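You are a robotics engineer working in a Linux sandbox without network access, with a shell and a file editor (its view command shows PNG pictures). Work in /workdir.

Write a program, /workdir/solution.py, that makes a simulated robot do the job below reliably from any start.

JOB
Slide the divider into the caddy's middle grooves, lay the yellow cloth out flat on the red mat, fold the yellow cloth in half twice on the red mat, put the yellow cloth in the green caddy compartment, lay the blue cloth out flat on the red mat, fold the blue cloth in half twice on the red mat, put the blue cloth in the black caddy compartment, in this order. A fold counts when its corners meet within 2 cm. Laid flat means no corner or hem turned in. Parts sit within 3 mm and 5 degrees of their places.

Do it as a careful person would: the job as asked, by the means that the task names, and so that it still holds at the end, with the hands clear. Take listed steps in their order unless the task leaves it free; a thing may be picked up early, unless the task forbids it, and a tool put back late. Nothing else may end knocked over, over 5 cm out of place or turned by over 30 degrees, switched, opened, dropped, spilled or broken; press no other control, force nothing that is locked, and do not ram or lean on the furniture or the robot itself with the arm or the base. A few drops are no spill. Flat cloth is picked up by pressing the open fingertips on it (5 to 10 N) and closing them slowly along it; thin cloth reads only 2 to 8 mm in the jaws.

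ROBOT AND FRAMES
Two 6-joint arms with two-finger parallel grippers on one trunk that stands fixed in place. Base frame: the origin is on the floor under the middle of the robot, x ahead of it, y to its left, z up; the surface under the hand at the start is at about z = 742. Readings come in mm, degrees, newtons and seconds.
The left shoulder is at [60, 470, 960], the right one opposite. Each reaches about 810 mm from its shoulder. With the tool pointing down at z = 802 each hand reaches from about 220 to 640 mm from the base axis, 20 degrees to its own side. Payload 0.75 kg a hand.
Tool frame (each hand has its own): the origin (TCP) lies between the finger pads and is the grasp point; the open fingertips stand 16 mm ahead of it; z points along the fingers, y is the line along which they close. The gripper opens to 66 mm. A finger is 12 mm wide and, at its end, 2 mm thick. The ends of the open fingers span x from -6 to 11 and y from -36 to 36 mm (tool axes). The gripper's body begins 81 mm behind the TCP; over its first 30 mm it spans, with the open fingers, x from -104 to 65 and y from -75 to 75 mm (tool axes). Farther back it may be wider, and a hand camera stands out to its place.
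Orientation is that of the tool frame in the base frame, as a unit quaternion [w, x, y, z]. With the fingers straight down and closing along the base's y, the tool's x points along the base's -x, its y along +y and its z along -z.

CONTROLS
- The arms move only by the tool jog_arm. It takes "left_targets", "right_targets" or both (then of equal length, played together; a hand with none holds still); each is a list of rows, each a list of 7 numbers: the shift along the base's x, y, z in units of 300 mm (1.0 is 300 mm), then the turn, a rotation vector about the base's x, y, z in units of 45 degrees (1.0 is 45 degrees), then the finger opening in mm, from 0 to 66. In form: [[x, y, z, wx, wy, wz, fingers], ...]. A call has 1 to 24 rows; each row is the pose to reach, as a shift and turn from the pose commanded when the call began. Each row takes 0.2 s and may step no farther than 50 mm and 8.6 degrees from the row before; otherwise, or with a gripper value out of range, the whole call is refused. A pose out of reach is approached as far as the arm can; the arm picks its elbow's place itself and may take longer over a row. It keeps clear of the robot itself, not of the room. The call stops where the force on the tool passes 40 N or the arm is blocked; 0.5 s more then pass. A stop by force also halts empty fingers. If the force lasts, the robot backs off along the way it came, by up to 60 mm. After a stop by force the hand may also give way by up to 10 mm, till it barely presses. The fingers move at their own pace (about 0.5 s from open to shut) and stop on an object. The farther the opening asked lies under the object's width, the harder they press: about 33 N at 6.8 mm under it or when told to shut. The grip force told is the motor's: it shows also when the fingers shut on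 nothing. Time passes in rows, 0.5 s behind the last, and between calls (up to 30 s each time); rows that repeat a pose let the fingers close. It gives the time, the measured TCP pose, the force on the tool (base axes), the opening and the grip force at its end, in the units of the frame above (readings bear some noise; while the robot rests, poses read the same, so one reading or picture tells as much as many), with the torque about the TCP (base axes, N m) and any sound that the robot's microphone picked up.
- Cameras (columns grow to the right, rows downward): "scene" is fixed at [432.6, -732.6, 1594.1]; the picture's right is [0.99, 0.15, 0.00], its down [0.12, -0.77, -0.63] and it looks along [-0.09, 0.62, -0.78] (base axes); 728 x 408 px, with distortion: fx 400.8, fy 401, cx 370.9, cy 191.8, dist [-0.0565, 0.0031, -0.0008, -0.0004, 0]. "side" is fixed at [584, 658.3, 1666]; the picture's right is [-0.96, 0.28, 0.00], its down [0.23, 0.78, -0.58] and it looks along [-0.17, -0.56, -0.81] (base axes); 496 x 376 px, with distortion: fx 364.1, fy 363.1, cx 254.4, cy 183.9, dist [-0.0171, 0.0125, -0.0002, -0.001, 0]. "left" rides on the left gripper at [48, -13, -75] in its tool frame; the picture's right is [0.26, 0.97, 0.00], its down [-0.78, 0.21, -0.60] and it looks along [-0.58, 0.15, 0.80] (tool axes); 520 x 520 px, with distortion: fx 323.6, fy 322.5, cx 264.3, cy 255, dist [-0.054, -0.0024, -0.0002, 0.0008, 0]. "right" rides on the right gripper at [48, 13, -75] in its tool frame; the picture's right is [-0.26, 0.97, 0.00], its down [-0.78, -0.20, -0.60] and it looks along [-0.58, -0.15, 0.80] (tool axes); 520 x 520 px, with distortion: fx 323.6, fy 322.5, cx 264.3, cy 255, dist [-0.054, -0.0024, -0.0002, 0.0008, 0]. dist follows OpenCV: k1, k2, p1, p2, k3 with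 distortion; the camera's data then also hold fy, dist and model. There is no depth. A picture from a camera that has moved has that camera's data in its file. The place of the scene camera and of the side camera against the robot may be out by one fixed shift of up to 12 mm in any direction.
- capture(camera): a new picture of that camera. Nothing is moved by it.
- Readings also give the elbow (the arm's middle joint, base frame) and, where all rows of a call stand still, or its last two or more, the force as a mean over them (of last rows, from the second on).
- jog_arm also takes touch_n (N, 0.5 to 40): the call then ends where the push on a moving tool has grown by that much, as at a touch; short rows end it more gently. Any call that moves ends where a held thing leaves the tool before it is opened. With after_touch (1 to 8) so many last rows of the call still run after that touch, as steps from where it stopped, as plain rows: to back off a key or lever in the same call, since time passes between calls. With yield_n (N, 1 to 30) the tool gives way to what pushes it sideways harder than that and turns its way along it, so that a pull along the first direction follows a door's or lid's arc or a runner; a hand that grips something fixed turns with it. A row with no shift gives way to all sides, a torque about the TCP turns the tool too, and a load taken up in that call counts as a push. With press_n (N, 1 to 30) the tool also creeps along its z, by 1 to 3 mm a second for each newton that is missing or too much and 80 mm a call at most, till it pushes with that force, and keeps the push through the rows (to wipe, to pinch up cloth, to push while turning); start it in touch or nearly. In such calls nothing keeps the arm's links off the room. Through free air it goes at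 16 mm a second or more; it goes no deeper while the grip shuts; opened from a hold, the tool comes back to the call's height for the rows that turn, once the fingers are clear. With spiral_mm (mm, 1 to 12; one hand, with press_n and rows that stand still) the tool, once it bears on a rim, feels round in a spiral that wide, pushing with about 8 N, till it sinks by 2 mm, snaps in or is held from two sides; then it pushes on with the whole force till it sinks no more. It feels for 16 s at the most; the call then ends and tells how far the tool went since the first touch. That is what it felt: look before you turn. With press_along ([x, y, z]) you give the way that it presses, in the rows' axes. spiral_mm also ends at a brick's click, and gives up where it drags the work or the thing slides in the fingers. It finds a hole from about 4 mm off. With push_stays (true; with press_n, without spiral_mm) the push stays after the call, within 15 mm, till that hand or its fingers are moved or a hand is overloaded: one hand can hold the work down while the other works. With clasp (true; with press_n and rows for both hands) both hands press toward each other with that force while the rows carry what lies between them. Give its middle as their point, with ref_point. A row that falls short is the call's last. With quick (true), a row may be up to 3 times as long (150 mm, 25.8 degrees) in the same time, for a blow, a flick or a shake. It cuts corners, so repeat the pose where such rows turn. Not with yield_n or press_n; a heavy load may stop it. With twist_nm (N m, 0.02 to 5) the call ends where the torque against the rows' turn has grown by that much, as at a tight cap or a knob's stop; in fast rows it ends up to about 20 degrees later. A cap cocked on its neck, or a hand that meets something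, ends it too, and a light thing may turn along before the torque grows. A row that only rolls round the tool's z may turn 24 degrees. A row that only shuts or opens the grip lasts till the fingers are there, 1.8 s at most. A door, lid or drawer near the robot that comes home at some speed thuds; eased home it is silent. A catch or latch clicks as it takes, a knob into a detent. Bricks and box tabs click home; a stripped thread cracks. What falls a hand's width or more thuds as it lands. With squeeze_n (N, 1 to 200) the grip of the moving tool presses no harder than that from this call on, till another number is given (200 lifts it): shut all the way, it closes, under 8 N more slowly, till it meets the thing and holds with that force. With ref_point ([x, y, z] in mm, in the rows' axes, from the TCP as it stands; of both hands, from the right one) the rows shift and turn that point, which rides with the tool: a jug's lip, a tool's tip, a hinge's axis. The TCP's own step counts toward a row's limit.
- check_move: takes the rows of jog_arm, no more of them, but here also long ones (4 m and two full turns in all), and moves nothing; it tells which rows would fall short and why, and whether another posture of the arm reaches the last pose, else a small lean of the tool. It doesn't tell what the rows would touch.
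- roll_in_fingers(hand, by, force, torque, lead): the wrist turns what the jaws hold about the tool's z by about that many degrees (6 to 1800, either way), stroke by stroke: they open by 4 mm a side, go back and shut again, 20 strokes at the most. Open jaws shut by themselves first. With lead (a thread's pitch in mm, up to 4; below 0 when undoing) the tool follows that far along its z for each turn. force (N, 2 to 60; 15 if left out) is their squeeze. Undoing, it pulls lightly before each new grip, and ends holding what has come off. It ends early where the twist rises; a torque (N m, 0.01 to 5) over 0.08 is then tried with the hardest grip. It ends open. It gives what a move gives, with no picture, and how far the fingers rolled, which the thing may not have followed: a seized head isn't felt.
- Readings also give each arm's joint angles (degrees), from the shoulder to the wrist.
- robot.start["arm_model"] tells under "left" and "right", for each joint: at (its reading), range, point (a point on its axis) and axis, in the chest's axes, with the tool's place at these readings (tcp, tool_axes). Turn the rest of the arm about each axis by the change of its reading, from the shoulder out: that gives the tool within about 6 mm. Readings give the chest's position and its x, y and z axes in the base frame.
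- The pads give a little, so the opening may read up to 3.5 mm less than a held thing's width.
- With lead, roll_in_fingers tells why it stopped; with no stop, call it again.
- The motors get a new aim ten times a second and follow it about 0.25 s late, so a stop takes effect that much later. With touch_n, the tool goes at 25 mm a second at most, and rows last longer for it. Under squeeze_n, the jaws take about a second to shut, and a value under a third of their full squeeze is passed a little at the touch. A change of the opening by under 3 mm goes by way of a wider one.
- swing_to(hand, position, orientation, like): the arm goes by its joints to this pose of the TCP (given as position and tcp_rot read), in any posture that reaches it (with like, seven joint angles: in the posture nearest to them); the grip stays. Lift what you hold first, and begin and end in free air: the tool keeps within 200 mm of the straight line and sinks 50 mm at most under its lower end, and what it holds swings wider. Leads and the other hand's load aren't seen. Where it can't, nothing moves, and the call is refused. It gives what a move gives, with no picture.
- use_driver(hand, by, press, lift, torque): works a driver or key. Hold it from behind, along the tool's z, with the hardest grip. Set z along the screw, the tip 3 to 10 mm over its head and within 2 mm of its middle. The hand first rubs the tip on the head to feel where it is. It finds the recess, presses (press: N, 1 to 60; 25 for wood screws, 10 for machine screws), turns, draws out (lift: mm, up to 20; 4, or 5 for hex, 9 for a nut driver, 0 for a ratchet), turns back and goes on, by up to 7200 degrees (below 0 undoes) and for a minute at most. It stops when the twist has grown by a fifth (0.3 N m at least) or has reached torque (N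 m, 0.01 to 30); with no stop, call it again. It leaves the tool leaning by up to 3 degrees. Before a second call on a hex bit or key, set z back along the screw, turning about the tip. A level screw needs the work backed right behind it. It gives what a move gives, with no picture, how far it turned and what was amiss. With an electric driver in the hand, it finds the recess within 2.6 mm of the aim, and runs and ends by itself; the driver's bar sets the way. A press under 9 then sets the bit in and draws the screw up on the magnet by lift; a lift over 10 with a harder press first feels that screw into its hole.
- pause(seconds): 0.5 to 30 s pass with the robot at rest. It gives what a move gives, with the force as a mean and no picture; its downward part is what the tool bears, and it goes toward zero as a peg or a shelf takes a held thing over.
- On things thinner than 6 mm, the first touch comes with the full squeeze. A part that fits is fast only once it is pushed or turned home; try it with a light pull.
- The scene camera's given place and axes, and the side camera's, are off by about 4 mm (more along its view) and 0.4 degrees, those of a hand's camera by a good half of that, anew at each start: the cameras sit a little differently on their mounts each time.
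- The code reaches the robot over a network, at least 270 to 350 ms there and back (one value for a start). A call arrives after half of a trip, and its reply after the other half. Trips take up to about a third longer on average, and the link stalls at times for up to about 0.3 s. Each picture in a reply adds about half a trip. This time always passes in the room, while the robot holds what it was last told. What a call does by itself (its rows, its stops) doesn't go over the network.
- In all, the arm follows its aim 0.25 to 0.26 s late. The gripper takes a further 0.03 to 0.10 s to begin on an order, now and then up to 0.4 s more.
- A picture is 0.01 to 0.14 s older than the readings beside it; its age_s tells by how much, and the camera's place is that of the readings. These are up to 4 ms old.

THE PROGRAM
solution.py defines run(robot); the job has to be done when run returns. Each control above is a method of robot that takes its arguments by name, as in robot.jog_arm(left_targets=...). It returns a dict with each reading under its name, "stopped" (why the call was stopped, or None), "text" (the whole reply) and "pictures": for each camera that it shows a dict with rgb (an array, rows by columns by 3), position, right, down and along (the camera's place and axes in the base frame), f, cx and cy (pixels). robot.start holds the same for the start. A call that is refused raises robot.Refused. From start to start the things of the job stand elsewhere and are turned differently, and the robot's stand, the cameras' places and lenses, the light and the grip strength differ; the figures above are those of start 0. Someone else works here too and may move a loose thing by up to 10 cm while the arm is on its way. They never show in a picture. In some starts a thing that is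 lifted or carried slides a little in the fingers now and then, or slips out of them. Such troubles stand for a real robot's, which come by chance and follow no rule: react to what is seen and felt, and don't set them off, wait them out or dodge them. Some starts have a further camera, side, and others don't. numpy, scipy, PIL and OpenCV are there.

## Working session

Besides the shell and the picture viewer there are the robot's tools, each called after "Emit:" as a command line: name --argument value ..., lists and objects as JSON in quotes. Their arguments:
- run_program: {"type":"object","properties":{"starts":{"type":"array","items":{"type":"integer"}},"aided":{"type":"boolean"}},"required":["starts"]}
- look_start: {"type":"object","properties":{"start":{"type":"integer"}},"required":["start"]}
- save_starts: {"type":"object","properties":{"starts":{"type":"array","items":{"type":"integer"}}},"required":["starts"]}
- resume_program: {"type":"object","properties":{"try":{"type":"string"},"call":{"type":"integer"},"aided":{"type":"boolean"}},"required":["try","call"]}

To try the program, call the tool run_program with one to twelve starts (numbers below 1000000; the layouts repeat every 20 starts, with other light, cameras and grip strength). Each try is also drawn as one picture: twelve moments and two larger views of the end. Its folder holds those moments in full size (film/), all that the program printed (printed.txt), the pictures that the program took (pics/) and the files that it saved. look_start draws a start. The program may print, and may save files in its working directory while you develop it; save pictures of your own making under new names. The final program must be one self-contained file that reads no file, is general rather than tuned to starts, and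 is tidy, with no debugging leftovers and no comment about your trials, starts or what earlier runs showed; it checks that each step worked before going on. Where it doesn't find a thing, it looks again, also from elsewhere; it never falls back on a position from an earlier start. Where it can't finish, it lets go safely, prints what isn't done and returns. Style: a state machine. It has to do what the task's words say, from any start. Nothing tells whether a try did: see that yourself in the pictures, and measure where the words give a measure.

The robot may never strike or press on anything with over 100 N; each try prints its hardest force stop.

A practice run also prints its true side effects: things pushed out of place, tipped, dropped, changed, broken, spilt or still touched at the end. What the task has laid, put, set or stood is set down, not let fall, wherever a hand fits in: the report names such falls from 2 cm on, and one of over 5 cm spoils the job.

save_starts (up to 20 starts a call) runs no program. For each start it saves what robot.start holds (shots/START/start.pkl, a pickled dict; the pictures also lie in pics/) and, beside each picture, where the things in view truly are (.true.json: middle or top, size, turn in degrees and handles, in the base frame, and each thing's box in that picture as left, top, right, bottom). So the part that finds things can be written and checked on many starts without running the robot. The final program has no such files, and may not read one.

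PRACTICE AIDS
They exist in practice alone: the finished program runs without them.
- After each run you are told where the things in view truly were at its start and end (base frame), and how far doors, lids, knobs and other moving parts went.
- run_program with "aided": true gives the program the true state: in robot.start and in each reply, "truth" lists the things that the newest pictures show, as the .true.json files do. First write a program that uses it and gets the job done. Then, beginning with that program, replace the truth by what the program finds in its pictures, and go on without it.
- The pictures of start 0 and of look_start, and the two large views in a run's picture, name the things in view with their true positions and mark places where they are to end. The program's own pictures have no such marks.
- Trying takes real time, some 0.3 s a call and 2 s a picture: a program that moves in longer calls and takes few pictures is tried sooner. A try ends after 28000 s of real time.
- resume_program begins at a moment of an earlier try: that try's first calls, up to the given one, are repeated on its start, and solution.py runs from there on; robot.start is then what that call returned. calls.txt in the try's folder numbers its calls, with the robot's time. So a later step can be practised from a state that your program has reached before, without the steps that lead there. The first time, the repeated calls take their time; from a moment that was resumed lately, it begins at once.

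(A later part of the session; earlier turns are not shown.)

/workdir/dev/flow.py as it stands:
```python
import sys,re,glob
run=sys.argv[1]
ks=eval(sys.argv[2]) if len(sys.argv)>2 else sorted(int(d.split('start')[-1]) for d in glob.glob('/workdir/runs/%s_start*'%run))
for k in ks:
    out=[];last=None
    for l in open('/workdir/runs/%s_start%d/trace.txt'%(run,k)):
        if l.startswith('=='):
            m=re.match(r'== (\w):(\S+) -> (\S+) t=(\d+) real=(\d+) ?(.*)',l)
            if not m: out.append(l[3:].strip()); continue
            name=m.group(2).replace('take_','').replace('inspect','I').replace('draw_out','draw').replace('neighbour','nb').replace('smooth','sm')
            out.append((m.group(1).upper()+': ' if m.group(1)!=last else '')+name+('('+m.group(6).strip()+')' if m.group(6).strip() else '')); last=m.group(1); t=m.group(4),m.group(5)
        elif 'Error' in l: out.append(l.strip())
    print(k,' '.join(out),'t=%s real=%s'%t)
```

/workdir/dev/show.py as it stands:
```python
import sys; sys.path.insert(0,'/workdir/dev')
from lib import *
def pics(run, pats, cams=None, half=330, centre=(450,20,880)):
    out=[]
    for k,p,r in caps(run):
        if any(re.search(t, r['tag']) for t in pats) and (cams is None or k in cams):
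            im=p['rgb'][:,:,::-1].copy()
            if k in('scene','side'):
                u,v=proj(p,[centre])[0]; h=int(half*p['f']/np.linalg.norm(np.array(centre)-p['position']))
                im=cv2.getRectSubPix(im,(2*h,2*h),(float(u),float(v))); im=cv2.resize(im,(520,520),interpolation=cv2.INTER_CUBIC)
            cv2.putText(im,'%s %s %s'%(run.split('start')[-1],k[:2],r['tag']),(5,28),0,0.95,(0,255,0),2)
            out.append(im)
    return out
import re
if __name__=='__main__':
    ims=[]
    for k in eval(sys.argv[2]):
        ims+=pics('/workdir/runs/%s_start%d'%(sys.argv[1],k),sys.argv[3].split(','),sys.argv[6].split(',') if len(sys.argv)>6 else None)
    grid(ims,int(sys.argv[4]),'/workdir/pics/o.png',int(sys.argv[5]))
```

View /workdir/pics/o.png

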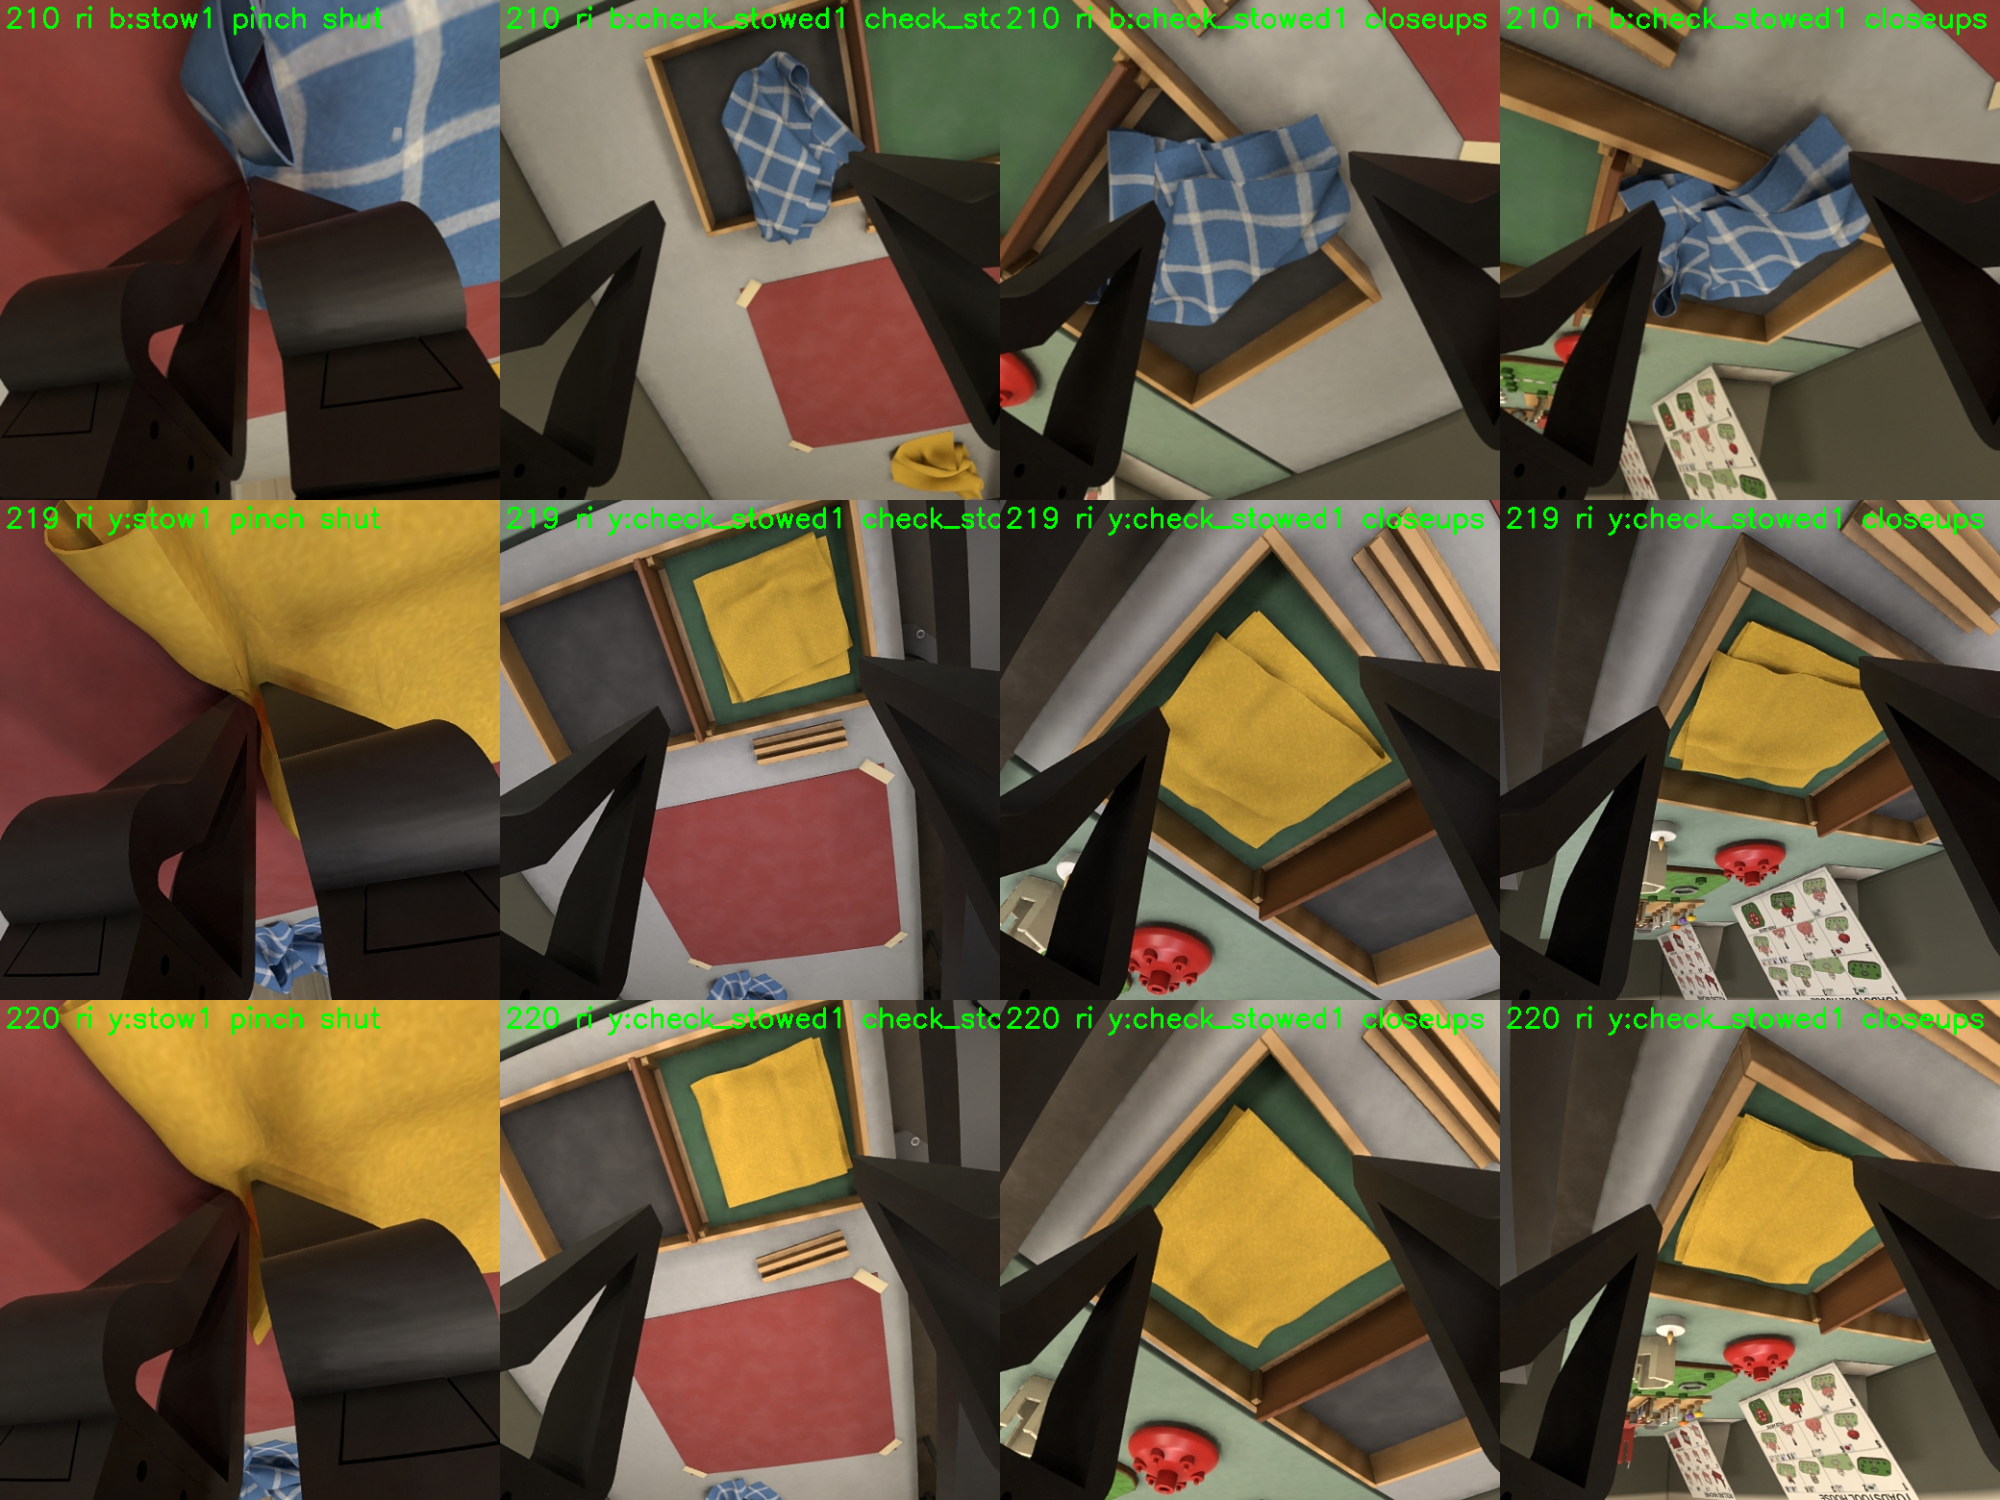

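```bash
cd /workdir/dev; python3 flow.py 029 "[213,215,212,205,214,220]" | sed 's/np.float64//g; s/np.int64//g' | cut -c1-1500; rm -f ../pics/o.png; python3 show.py 029 "[213]" "take_tail1,take_neighbour1,inspect2" 6 330
```

```text
213 D: find_mat1 find1 grasp1 carry1 insert1 check1 check1 B: I1(28k [170 138 151 212] m29 r27) any1(([73.0, 250.0], 0.6)) draw1 tail1((4.2, 0.1, 337)) nb1 I2(18k [112 161 122 140] m12 r15) any2(([27.0, -99.0], 1.3)) draw2 tail2(None) draw3 tail3((1.1, -0.2, 177)) tail4((1.1, -0.2, 177)) tail5((1.1, -0.2, 177)) draw4 tail6((2.7, 0.2, 154)) draw5 tail7((1.0, -0.1, 192)) CLOCK draw6 t=418 real=1370
215 D: find_mat1 find1 grasp1 carry1 insert1 reseat1 carry2 insert2 check1 check1 B: I1(28k [178 140 135 205] m24 r27) any1(([73.0, 248.0], 0.4)) draw1 tail1((4.4, 0.0, 331)) nb1 I2(69k [268 232 302 259] m12 r22) sm1 I3(77k [275 261 306 270] m19 r13) unroll1 I4(88k [297 296 298 297] m7 r6@2) pull1 I5(87k [298 296 296 296] m9 r6@2) comb1((2, [3.0, 1.0, 9.0, 1.0])) I6(88k [298 297 296 295] m5 r3@2) fold_once1((8, 8, 10)) check_once1(43.5k [132 299 144 302] b[2 9 2 2] [[141.0, 146.0], [149.0, 147.0]]) bare_hem1 hem1([(3.0), (0.0), (480), 1.6]) fold_twice1 check_twice1(22.9k [170 139 127 122] b[18  3 11  9]) check_twice1 t=498 real=1284
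212 D: find_mat1 find1 find2 find3 find4 grasp1 carry1 insert1 check1 check1 B: I1(28k [171 141 149 209] m28 r27) any1(([73.0, 249.0], 0.6)) draw1 tail1((2.0, -0.4, 337)) nb1 I2(73k [291 252 290 256] m7 r6) sm1 I3(77k [288 274 298 258] m12 r8) unroll1 I4(87k [294 295 298 296] m10 r8@2) comb1((2, [9.0, 1.0, 10.0, 6.0])) I5(87k [296 296 297 294] m10 r9@0) pull1 I6(87k [292 298 296 296] m11 r7@2) turn_out1((2, [4.0, 1.0, 11.0, 5.0])) I7(87k [296 298 297 294] m14 r10@2) comb2((2, [5.0, 1.0, 14.0, 5.0])) I8(87k [297 299 297 293] m12 r8@2) turn_out2((2, [5.0, 1.0, 12.0, 5.0])) I9(87k [297 297 298 291] m15 r11@2) fold_once1((8, 5, 20)) check_once1(43.4k [128 294 146 301] b[ 2 13  4  4] [[129.0, 131.0], [142.0, 147.0]]) bare_hem1 hem1([(5.4), (0.0), (480), 1.4]) fold_twice1 CLOCK I10 t=502 real=1192
205 D: find_mat1 find1 find2 grasp1 carry1 insert1 check1 check1 Y: I1(25k [177 178 154 147] m44 r22) any1(([-97.0, 218.0], 1.1)) draw1 tail1((1.1, -0.2, 300)) nb1 I2(76k [295 264 289 261] m9 r8) sm1 I3(78k [294 268 298 264] m5 r4) unroll1 I4(88k [298 296 296 298] m5 r3@0) pull1 I5(89k [299 299 297 299] m4 r2@0) fold_once1((4, 8, 10)) check_once1(44.9k [143 298 145 301] b[3 6 3 2] [[143.0, 145.0], [146.0, 150.0]]) bare_hem1 hem1([(-0.0), (0.0), (480), 1.4]) fold_twice1 I6(40k [147 269 149 265] m11 r13) any2(([-96.0, 65.0], 1.0)) CLOCK draw2 t=414 real=1110
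214 D: find_mat1 find1 find2 grasp1 carry1 insert1 check1 check1 B: I1(28k [179 142 127 195] m25 r28) any1(([73.0, 249.0], 0.6)) draw1 tail1((2.6, -0.4, 334)) nb1 I2(76k [295 253 289 272] m4 r13) sm1 I3(78k [298 275 293 259] m13 r9) unroll1 I4(87k [298 299 295 292] m10 r8@2) pull1 I5(88k [297 297 297 297] m12 r8@2) comb1((2, [3.0, 0.0, 12.0, 1.0])) I6(88k [298 297 297 297] m6 r4@2) fold_once1((4, 5, 10)) check_once1(43.9k [137 294 148 300] b[5 7 5 2] [[142.0, 146.0], [151.0, 148.0]]) bare_hem1 hem1([(4.0), (0.0), (480), 1.8]) fold_twice1 I7(37k [138 254 141 294] m6 r14) any2(([-100.0, 93.0], 0.8)) draw2 CLOCK tail2 t=428 real=1128
220 D: find_mat1 find1 grasp1 carry1 insert1 reseat1 carry2 insert2 check1 check1 Y: I1(25k [159 179 172 143] m51 r25) any1(([-98.0, 218.0], 0.6)) draw1 tail1((2.2, -0.2, 309)) draw2 tail2((0.9, -0.1, 334)) nb1 I2(74k [296 255 290 255] m6 r5) sm1 I3(79k [297 271 295 264] m6 r22) unroll1 I4(88k [297 298 298 298] m5 r4@0) fold_once1((4, 5, 20)) check_once1(43.7k [138 294 140 302] b[4 6 2 4] [[137.0, 55.0], [152.0, 146.0]]) bare_hem1 hem1([(4.0), (0.0), (480), 1.3]) fold_twice1 check_twice1(22.9k [152 146 134 143] b[5 6 5 7]) stow1 check_stowed1(22.5k [148 143 146 145] b[10  4  3  2]) check_stowed1 t=501 real=1293
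```

View /workdir/pics/o.png

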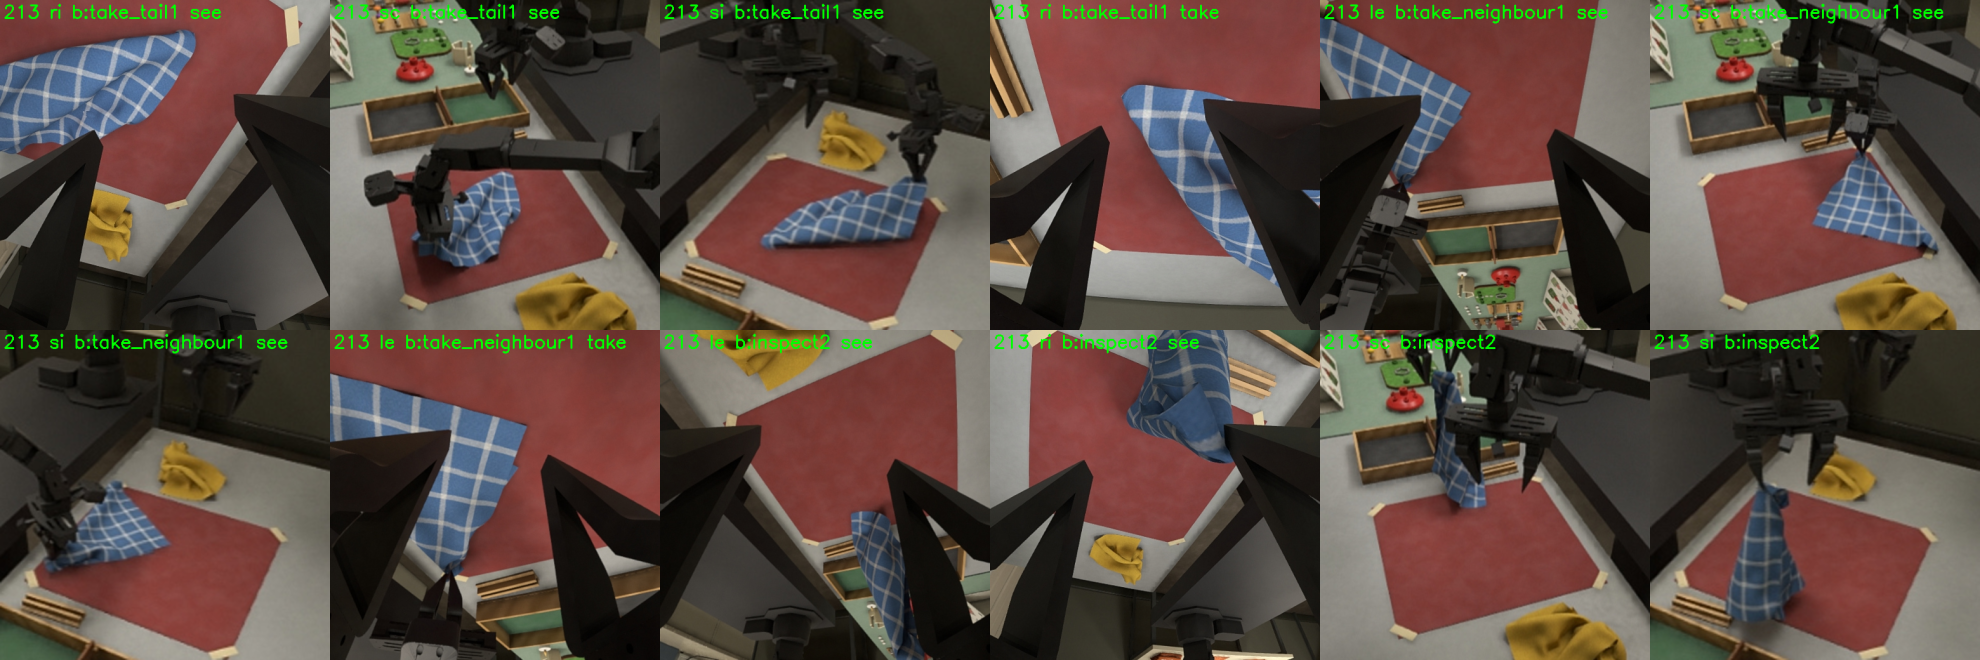

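```bash
cd /workdir; grep -E "take_neighbour1" runs/029_start213/trace.txt | cut -c1-330 | tail -8; cat src/e3_divider_job.py
```

```text
#102 b:take_neighbour1 take.pinch.pinch.touch_down t=177.3 n4   | l tip[431.   55.3 743.8] aim[430.7  55.3 743. ] yaw-126 lean[-0.  0.] F[0. 0. 4.] o47.3 g0
#103 b:take_neighbour1 take.pinch.pinch t=187.0 n14   | l tip[431.   54.  743.5] aim[431.   55.3 743.8] yaw-126 lean[0. 0.] F[ 2. -2.  9.] o6.1 g6
#104 b:take_neighbour1 take.pinch.pinch t=190.1 n3   | l tip[430.8  54.  743.9] aim[431.   54.  743.5] yaw-126 lean[0. 0.] F[-2.  2.  0.] o2.0 g20
PINCH b:take_neighbour1 True [('left', 2.0, 19.5, [0.1, -1.3, 0.9])]
#105 b:take_neighbour1 lay_open.lay t=193.8 n14   | l tip[ 254.1  116.3 1022. ] aim[ 253.   119.2 1032. ] yaw-89 lean[-1. -3.] F[ 5. -6.  1.] o2.0 g19 | r tip[ 255.4 -114.1 1032.1] aim[ 253.1 -116.4 1031.8] yaw93 lean[-0.  4.] F[2. 2. 2.] o1.8 g22
#106 b:take_neighbour1 lay_open.lay t=197.5 n14   | l tip[590.3 121.2 753.3] aim[598.2 120.3 752.9] yaw-88 lean[  8. -10.] F[-8.  5.  4.] o2.0 g19 | r tip[ 587.7 -117.4  744.9] aim[ 597.5 -117.1  752.7] yaw95 lean[6. 9.] F[-13.  -8.   4.] o1.8 g23
#107 b:take_neighbour1 lay_open.start_again.let_go t=200.0 n6   | l tip[581.9 128.8 807.6] aim[583.9 129.2 827.1] yaw-89 lean[  7. -10.] F[ 3. -3. -3.] o66.1 g0 | r tip[ 582.2 -125.5  799.8] aim[ 583.1 -124.3  819. ] yaw96 lean[4. 8.] F[ 5.  2. -4.] o66.0 g0
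== b:take_neighbour1 -> inspect t=200 real=505  


# ---------------------------------------------------------------- the work on the divider

def see_caddy(rig, mat, near=None, attempt=0):
    """Look over the caddy's side of the table. Gives the caddy, or None, and the pictures."""
    middle = (near.origin if near else mat.world([0, -400])) + 50 * min(attempt, 1) * toward(120 * attempt)
    views = []
    for offset, z, yaw, lean in (((-65, 95), 1080, 0, -18), ((0, -15), 1060, 90, -15)):
        rig.untangle("right")
        rig.move({"right": Pose(at(middle + offset, z), yaw, lean * toward(yaw))})
        views.append(rig.look("right", mat))
    return Caddy.find(views, near), views


class DividerJob(Machine):
    FIRST = "find"
    LIMITS = dict(find=8, grasp=6, carry=8, insert=6, reseat=5, check=6)
    SEAT = Divider.TOP - Divider.HEIGHT
    DEPTH = 17.0
    NUDGES = ((0, 0), (-2.5, 0), (-1, 2.5), (-1, -2.5), (-5, 0), (3, 0))

    def __init__(self, rig, mat):
        self.rig, self.mat, self.arm = rig, mat, rig.arms["right"]
        self.caddy = self.divider = self.green_side = None
        self.off_middle, self.depth, self.pitch = 0.0, self.DEPTH, 0.0

    def survey(self, rough):
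        """Place the divider from two views across it. Gives the views."""
        yaw = 45 + wrap(rough.yaw + 45, 180)
        views = []
        for tilt in (14, 38):
            self.rig.move({"right": self.arm.aiming(at(rough.origin, rough.TOP), yaw, tilt, 260)})
            views.append(self.rig.look("right", self.mat))
        level = Divider.search(views[:1]).fitted(views[:1], share=0.3)
        self.divider = level and level.fitted(views, level=False, share=0.75)
        return views

    def is_in_place(self):
        divider, caddy = self.divider, self.caddy
        return (length(divider.origin - caddy.origin) < 5 and abs(divider.rise) < 5
                and abs(wrap(divider.yaw - caddy.yaw - 90, 180)) < 2.5 and abs(divider.slope) < 2.5)

    def holding(self, gap, height, tilt):
        """The pose that has the divider's lower end so far from its groove's back and above the seat."""
        yaw = 90 + wrap(self.caddy.yaw, 180)
        along = toward(yaw)
        nudge = np.dot(self.NUDGES[max(self.visits["insert"] - 1, 0)], [along, left_of(along)])
        corner = at(self.caddy.origin + nudge - along * (Caddy.HALF[1] - Caddy.WALL - gap), self.SEAT + height)
        lever = at(along * (Divider.HALF[0] + self.off_middle), Divider.HEIGHT - self.depth)
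        return Pose(corner + turn(tilt * at(-left_of(along), 0)) @ lever, yaw, (self.pitch + tilt) * along, 0)

    def shut(self):
        """Gives whether the fingers, told to shut, hold the divider."""
        self.rig.jog({"right": [self.rig.read("right").but(grip=0)] * 3}, squeeze_n=40)
        return self.rig.holds("right") and 2 < self.rig.opening("right") < 9

    def still_held(self):
        return self.rig.holds("right") and self.rig.opening("right") > 2 or self.shut()

    def look_at_grip(self):
        """Note how far the divider has slid in the fingers. Gives the view."""
        view = self.rig.look("right")
        depth = Divider.in_fingers(view, self.rig.pose("right"))
        if depth is not None and depth < self.depth - 4:
            self.depth = depth
        return view

    def lift(self, height):
        """Go straight up, making up for the arm's lag as it turns from sinking to rising."""
        now = self.rig.pose("right")
        lag = 7 * toward(self.arm.radial(now.position))
        return self.rig.move({"right": [now.but(by=at(lag, 12)), now.but(by=at(lag, height + 8))]}, step=16)

    def open_and_rise(self):
        now = self.rig.pose("right")
        self.rig.move({"right": [now.but(grip=36)] * 2})
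        self.lift(70)

    def settle(self, pose, step):
        """Go to a pose, and again until the arm's lag across the divider is made up. Gives whether it went well."""
        for _ in range(4):
            if self.rig.move({"right": pose}, step=step) or not self.still_held():
                return False
            if abs((self.rig.pose("right").tip - pose.tip) @ pose.matrix[:, 1]) < 1.4:
                break
        return True

    def press_down(self):
        self.rig.jog({"right": [self.rig.read("right")] * 10}, press_n=7, press_along=[0, 0, -1])

    def is_down(self):
        self.look_at_grip()
        return self.rig.pose("right").position[2] + self.depth < Divider.TOP + 8

    # -- states

    def find(self):
        self.rig.move({"right": self.rig.pose("right").but(grip=OPEN)})
        caddy, views = see_caddy(self.rig, self.mat, self.caddy, self.visits["find"] - 1)
        rough = Divider.search(views + [self.rig.look("scene")])
        if caddy is None or rough.origin[0] < 230:
            return "find"
        self.caddy, self.green_side = caddy, max((1, -1), key=lambda side: caddy.greenness(views, side))
        self.survey(rough)
        if self.divider is None or self.divider.rise < -15:
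            return "find"
        return "done" if self.is_in_place() else "grasp"

    def grasp(self):
        rig, divider = self.rig, self.divider
        yaw = 45 + wrap(divider.yaw - 45, 180)
        slope = divider.slope * (toward(yaw) @ divider.axes[0]) * (abs(divider.slope) > 2)
        top = divider.TOP + divider.rise * (abs(divider.rise) > 2.5)
        pose = Pose(at(divider.origin, top), yaw, slope * toward(yaw), 36)
        pose = pose.but(by=self.DEPTH * pose.matrix[:, 2])
        if rig.move({"right": pose.but(by=95 * UP, grip=OPEN)}):
            return "find"
        again = divider.fitted([rig.look("right")])
        if again is None or length(again.origin - divider.origin) > 7:
            return "find"
        if any(rig.move({"right": pose.but(by=height * UP)}, step=25) for height in (42, 14, 5, 0)) or not self.shut():
            self.open_and_rise()
            return "find"
        now = rig.pose("right")
        self.off_middle = (now.position - pose.position)[:2] @ toward(yaw)
        self.depth = self.DEPTH + pose.position[2] - now.position[2]
        self.pitch = (now.lean - pose.lean) @ toward(yaw)
        return "carry"

    def carry(self):
        """Take the divider over the caddy, and look there where the caddy now stands."""
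        rig = self.rig
        self.lift(62)
        if not self.still_held():
            return "find"
        rig.move({"right": self.holding(-80, 72, 0)}, step=30)
        if not self.still_held():
            return "find"
        view, now = self.look_at_grip(), rig.pose("right")
        view.blank_out(now.position + np.array([(x, y, z) for x in (-100, 50) for y in (-5, 5)
                                                for z in (-self.DEPTH, 55 - self.depth)]) @ now.matrix.T)
        again = self.caddy.fitted([view])
        if again is None or length(again.origin - self.caddy.origin) > 5:
            self.caddy = see_caddy(rig, self.mat, self.caddy)[0] or self.caddy
        rig.move({"right": [self.holding(12, 84, 3), self.holding(9, 66, 7)]}, step=30)
        return "insert" if self.still_held() else "find"

    def insert(self):
        """Set one end into its groove, level the divider into the other, and press it home."""
        rig = self.rig
        self.look_at_grip()
        for gap, height in ((6, 56), (4.5, 48)):
            rig.move({"right": self.holding(gap, height, 7)}, step=12)
        if (self.settle(self.holding(4.5, 42, 7), 12) and not rig.move({"right": self.holding(4, 27, 7)}, step=6)
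                and not rig.move({"right": self.holding(-1.5, 27, 4.5)}, step=4) and self.settle(self.holding(-2.5, 26, 4.5), 4)
                and not rig.move({"right": [self.holding(-2.5, 23, 2), self.holding(-1, 8, 0)]}, step=4)):
            self.press_down()
        if not self.still_held():
            return "find"
        if not self.is_down():
            return "reseat"
        self.open_and_rise()
        return "check"

    def reseat(self):
        """Stand the divider on the mat, which levels it, and take a full grip of it again."""
        rig = self.rig
        self.lift(50)
        now = rig.pose("right")
        pose = Pose(at(self.mat.world([-70, -90]), MAT_Z + Divider.HEIGHT - self.DEPTH), now.yaw, grip=0)
        rig.move({"right": [pose.but(by=(now.position - pose.position) * UP), pose.but(by=45 * UP)]}, step=30)
        rig.move({"right": pose.but(by=(self.DEPTH - self.depth) * UP)}, step=10)
        if not self.still_held():
            return "find"
        self.press_down()
        before = rig.pose("right")
        pose = pose.but(position=at(before.position, pose.position[2]), grip=12)
        rig.move({"right": [before.but(grip=12), pose]}, step=6)
        rig.move({"right": pose})
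        if not self.shut():
            return "find"
        now = rig.pose("right")
        self.off_middle += (now.position - before.position)[:2] @ toward(now.yaw)
        self.depth, self.pitch = MAT_Z + Divider.HEIGHT - now.position[2], now.lean @ toward(now.yaw)
        return "carry"

    def check(self):
        views = self.survey(Divider([*self.caddy.origin, self.caddy.yaw + 90, 0, 0]))
        self.caddy = self.caddy.fitted(views) or self.caddy
        return "done" if self.divider and self.is_in_place() else "find"
```

```bash
cd /workdir/dev; rm -f ../pics/o.png; python3 show.py 029 "[213]" "inspect2,take_any2,take_tail[2367]" 7 290
```

```text
(no output)
```

View /workdir/pics/o.png

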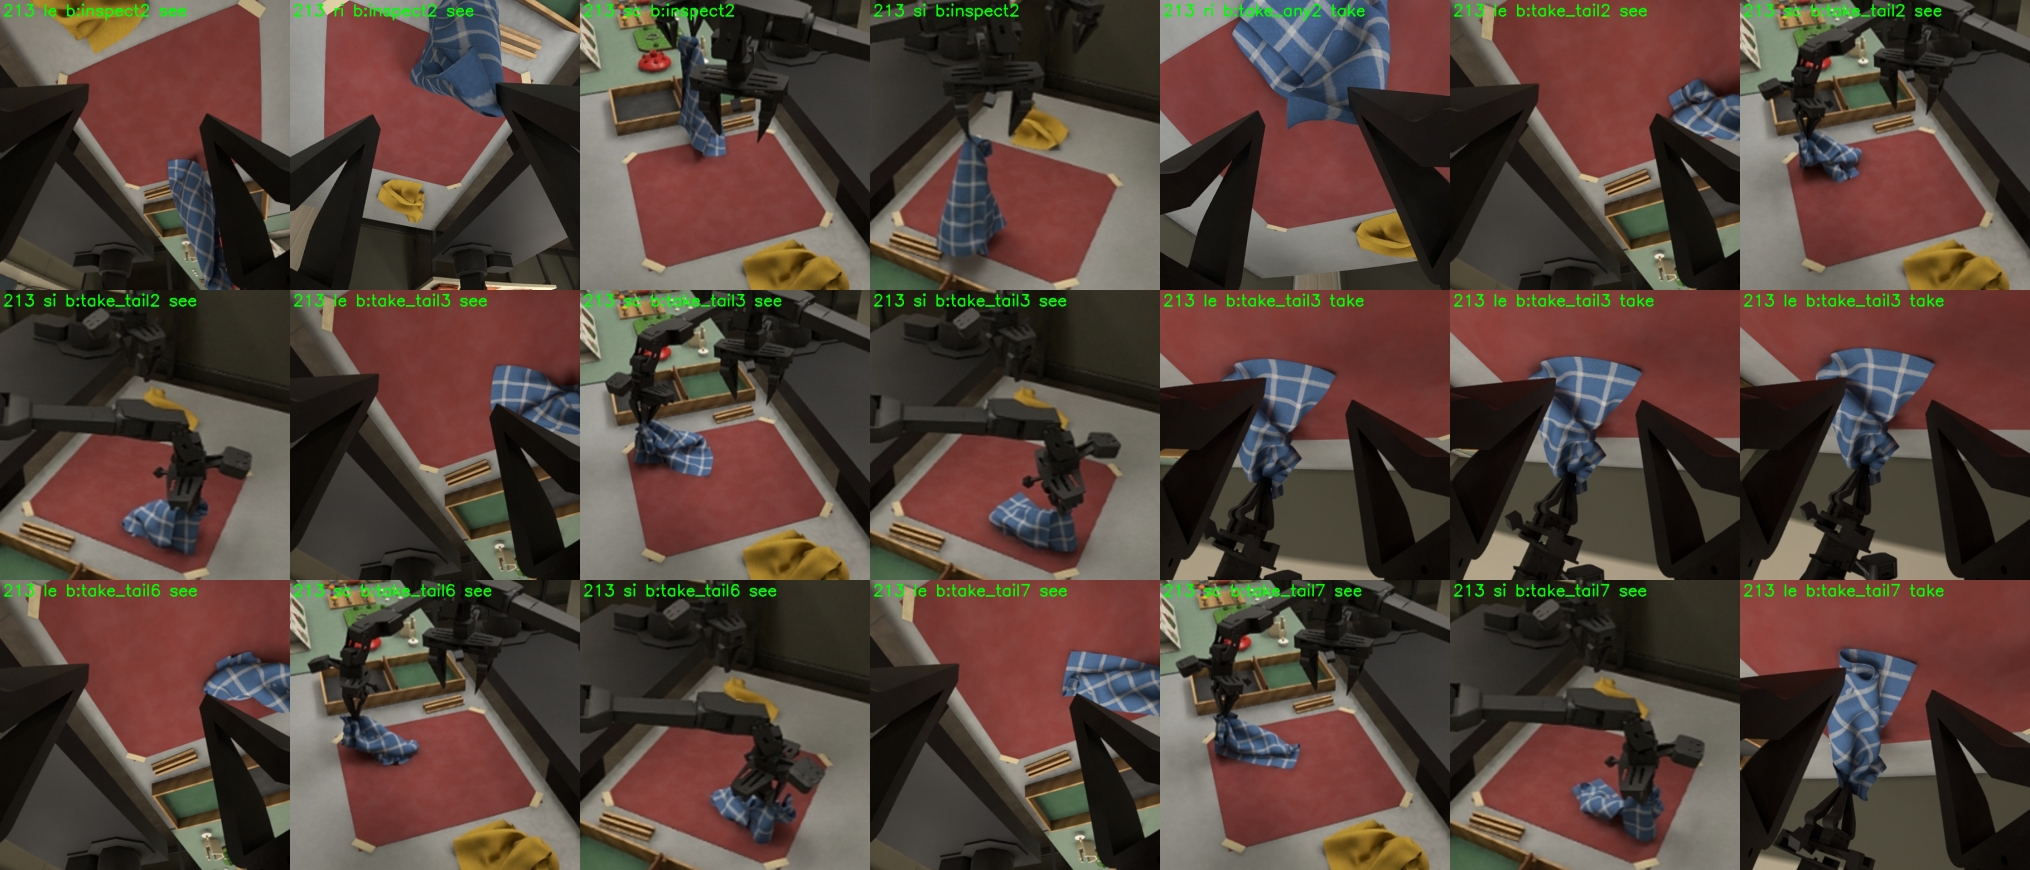

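```bash
cd /workdir; sed -n 1,135p src/b_view.py
```

```text
# ---------------------------------------------------------------- pictures

def disc(radius):
    return cv2.getStructuringElement(cv2.MORPH_ELLIPSE, (2 * radius + 1, 2 * radius + 1))


def morph(mask, operation, radius):
    return cv2.morphologyEx(mask.astype(np.uint8), operation, disc(radius)) > 0


def largest_part(mask):
    labels, count = ndimage.label(mask)
    return labels == 1 + np.bincount(labels.ravel())[1:].argmax() if count else mask


class Colours:
    """Log ratios of red and of blue to green, and the brightness."""

    def __init__(self, red, blue, bright):
        self.red, self.blue, self.bright = red, blue, bright

    def is_mat(self):
        return (self.red > 0.42) & (self.blue > -0.26) & (self.blue < 0.2) & (self.bright > 38)

    def is_shaded_mat(self):
        return (self.red > 0.58) & (self.blue > -0.42) & (self.blue < 0.12)

    def is_table(self):
        return (np.abs(self.red) < 0.16) & (np.abs(self.blue) < 0.14) & (self.bright > 72)

    def is_yellow(self):
        return (self.blue < -0.8) & (self.red < 0.55) & (self.red > 0.05) & (self.bright > 35)

    def is_blue(self):
        return (self.blue > 0.13) & (self.red < -0.08) & (self.bright > 34)

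    def is_green(self):
        return (self.red < -0.17) & (self.blue < -0.1) & (self.bright > 35)

    def is_brown(self, low, high):
        """Whether the hue lies in a range, on a scale from red at 0 to yellow at 1."""
        red, blue = np.exp(self.red), np.exp(self.blue)
        hue = (1 - blue) / np.maximum(red - blue, 1e-3)
        return (hue > low) & (hue < high) & (self.red - self.blue > 0.3) & (self.bright > 30)


class View(Colours):
    """A picture, its camera's pose, and its colours freed of the camera's cast."""

    MAT_TINT = np.array([0.70, -0.04])

    def __init__(self, picture, cast=None):
        self.rgb = np.asarray(picture["rgb"]).astype(np.float32)
        self.height, self.width = self.rgb.shape[:2]
        self.position = np.array(picture["position"], float)
        axes = np.array([picture["right"], picture["down"], picture["along"]], float)
        self.axes = Rotation.from_matrix(axes).as_matrix()
        self.focal = np.array([picture["f"], picture.get("fy", picture["f"])], float)
        self.centre = np.array([picture["cx"], picture["cy"]], float)
        self.dist = np.array(picture.get("dist", np.zeros(5)), float)
        smooth = cv2.GaussianBlur(self.rgb, (0, 0), 0.8) + 2.0
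        tint = np.log(smooth[..., [0, 2]] / smooth[..., [1]])
        mat = (tint[..., 0] > 0.48) & (np.abs(tint[..., 1] + 0.12) < 0.22) & (smooth[..., 0] > 60)
        self.cast = np.median(tint[mat], axis=0) - self.MAT_TINT if cast is None and mat.sum() > 3000 else cast
        tint -= (0.03, -0.08) if self.cast is None else self.cast
        super().__init__(tint[..., 0], tint[..., 1], smooth.max(axis=2))
        self.clear = np.pad(np.ones((self.height - 6, self.width - 6), np.uint8), 3)

    def project(self, points):
        local = (np.atleast_2d(points) - self.position) @ self.axes.T
        depth = np.maximum(local[:, 2], 1.0)
        x, y = local[:, 0] / depth, local[:, 1] / depth
        k1, k2, p1, p2, k3 = self.dist
        r2 = np.minimum(x * x + y * y, 3.0)
        radial = 1 + r2 * (k1 + r2 * (k2 + r2 * k3))
        u = x * radial + 2 * p1 * x * y + p2 * (r2 + 2 * x * x)
        v = y * radial + p1 * (r2 + 2 * y * y) + 2 * p2 * x * y
        pixels = np.c_[u, v] * self.focal + self.centre
        pixels[(local[:, 2] < 1.0) | (r2 >= 3.0)] = -1e4
        return pixels

    def local_rays(self, pixels):
        matrix = np.array([[self.focal[0], 0, self.centre[0]], [0, self.focal[1], self.centre[1]], [0, 0, 1]])
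        flat = cv2.undistortPoints(np.asarray(pixels, float).reshape(-1, 1, 2), matrix, self.dist).reshape(-1, 2)
        return np.c_[flat, np.ones(len(flat))]

    def on_plane(self, pixels, z):
        rays = self.local_rays(pixels) @ self.axes
        reach = (z - self.position[2]) / np.minimum(rays[:, 2], -1e-3)
        return self.position[:2] + rays[:, :2] * reach[:, None]

    def inside(self, pixels, margin=0):
        return ((pixels >= margin) & (pixels <= [self.width - 1 - margin, self.height - 1 - margin])).all(axis=-1)

    def sample(self, image, pixels):
        pixels = np.asarray(pixels, float)
        return ndimage.map_coordinates(image, [pixels[..., 1], pixels[..., 0]], order=1, mode="nearest")

    def correct(self, shift, turned, pivot):
        """Move the camera with a rigid motion about a pivot."""
        self.position = pivot + shift + turned @ (self.position - pivot)
        self.axes = self.axes @ turned.T

    def colours_at(self, points):
        """The colours seen at a grid of points, black where the picture does not show them."""
        pixels = self.project(points.reshape(-1, 3)).astype(np.float32).reshape(*points.shape[:2], 2)
        return Colours(*(cv2.remap(layer.astype(np.float32), pixels, None, cv2.INTER_LINEAR)
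                         for layer in (self.red, self.blue, self.bright * self.clear)))

    def blank_out(self, points):
        """Disregard the part of the picture that a convex body with these corners covers."""
        local = (points - self.position) @ self.axes.T
        pixels = local[:, :2] / np.maximum(local[:, 2:], 3) * self.focal + self.centre
        cv2.fillConvexPoly(self.clear, cv2.convexHull(np.clip(pixels, -3000, 3000).astype(np.int32)), 0)

    def edge_offsets(self, pixels, outward):
        """How far outward from these pixels, to a fraction, one colour gives way to another."""
        steps = np.arange(-3.5, 3.6, 0.5)
        line = pixels[:, None] + steps[None, :, None] * outward[:, None]
        colours = np.stack([self.sample(self.rgb[..., k], line) for k in range(3)], axis=-1)
        inner = colours[:, :2].mean(axis=1, keepdims=True)
        change = colours[:, -2:].mean(axis=1, keepdims=True) - inner
        share = ((colours - inner) * change).sum(axis=-1) / np.maximum((change ** 2).sum(axis=-1), 100)
        return steps[-1] + 0.25 - 0.5 * np.clip(share, 0, 1).sum(axis=1)

    def sharpness_at(self, points):
        """Pixels to the square millimetre of a level surface."""
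        way = points - self.position
        distance = np.linalg.norm(way, axis=-1)
        return (self.focal[0] / distance) ** 2 * np.abs(way[..., 2]) / distance


def mat_border(view):
```

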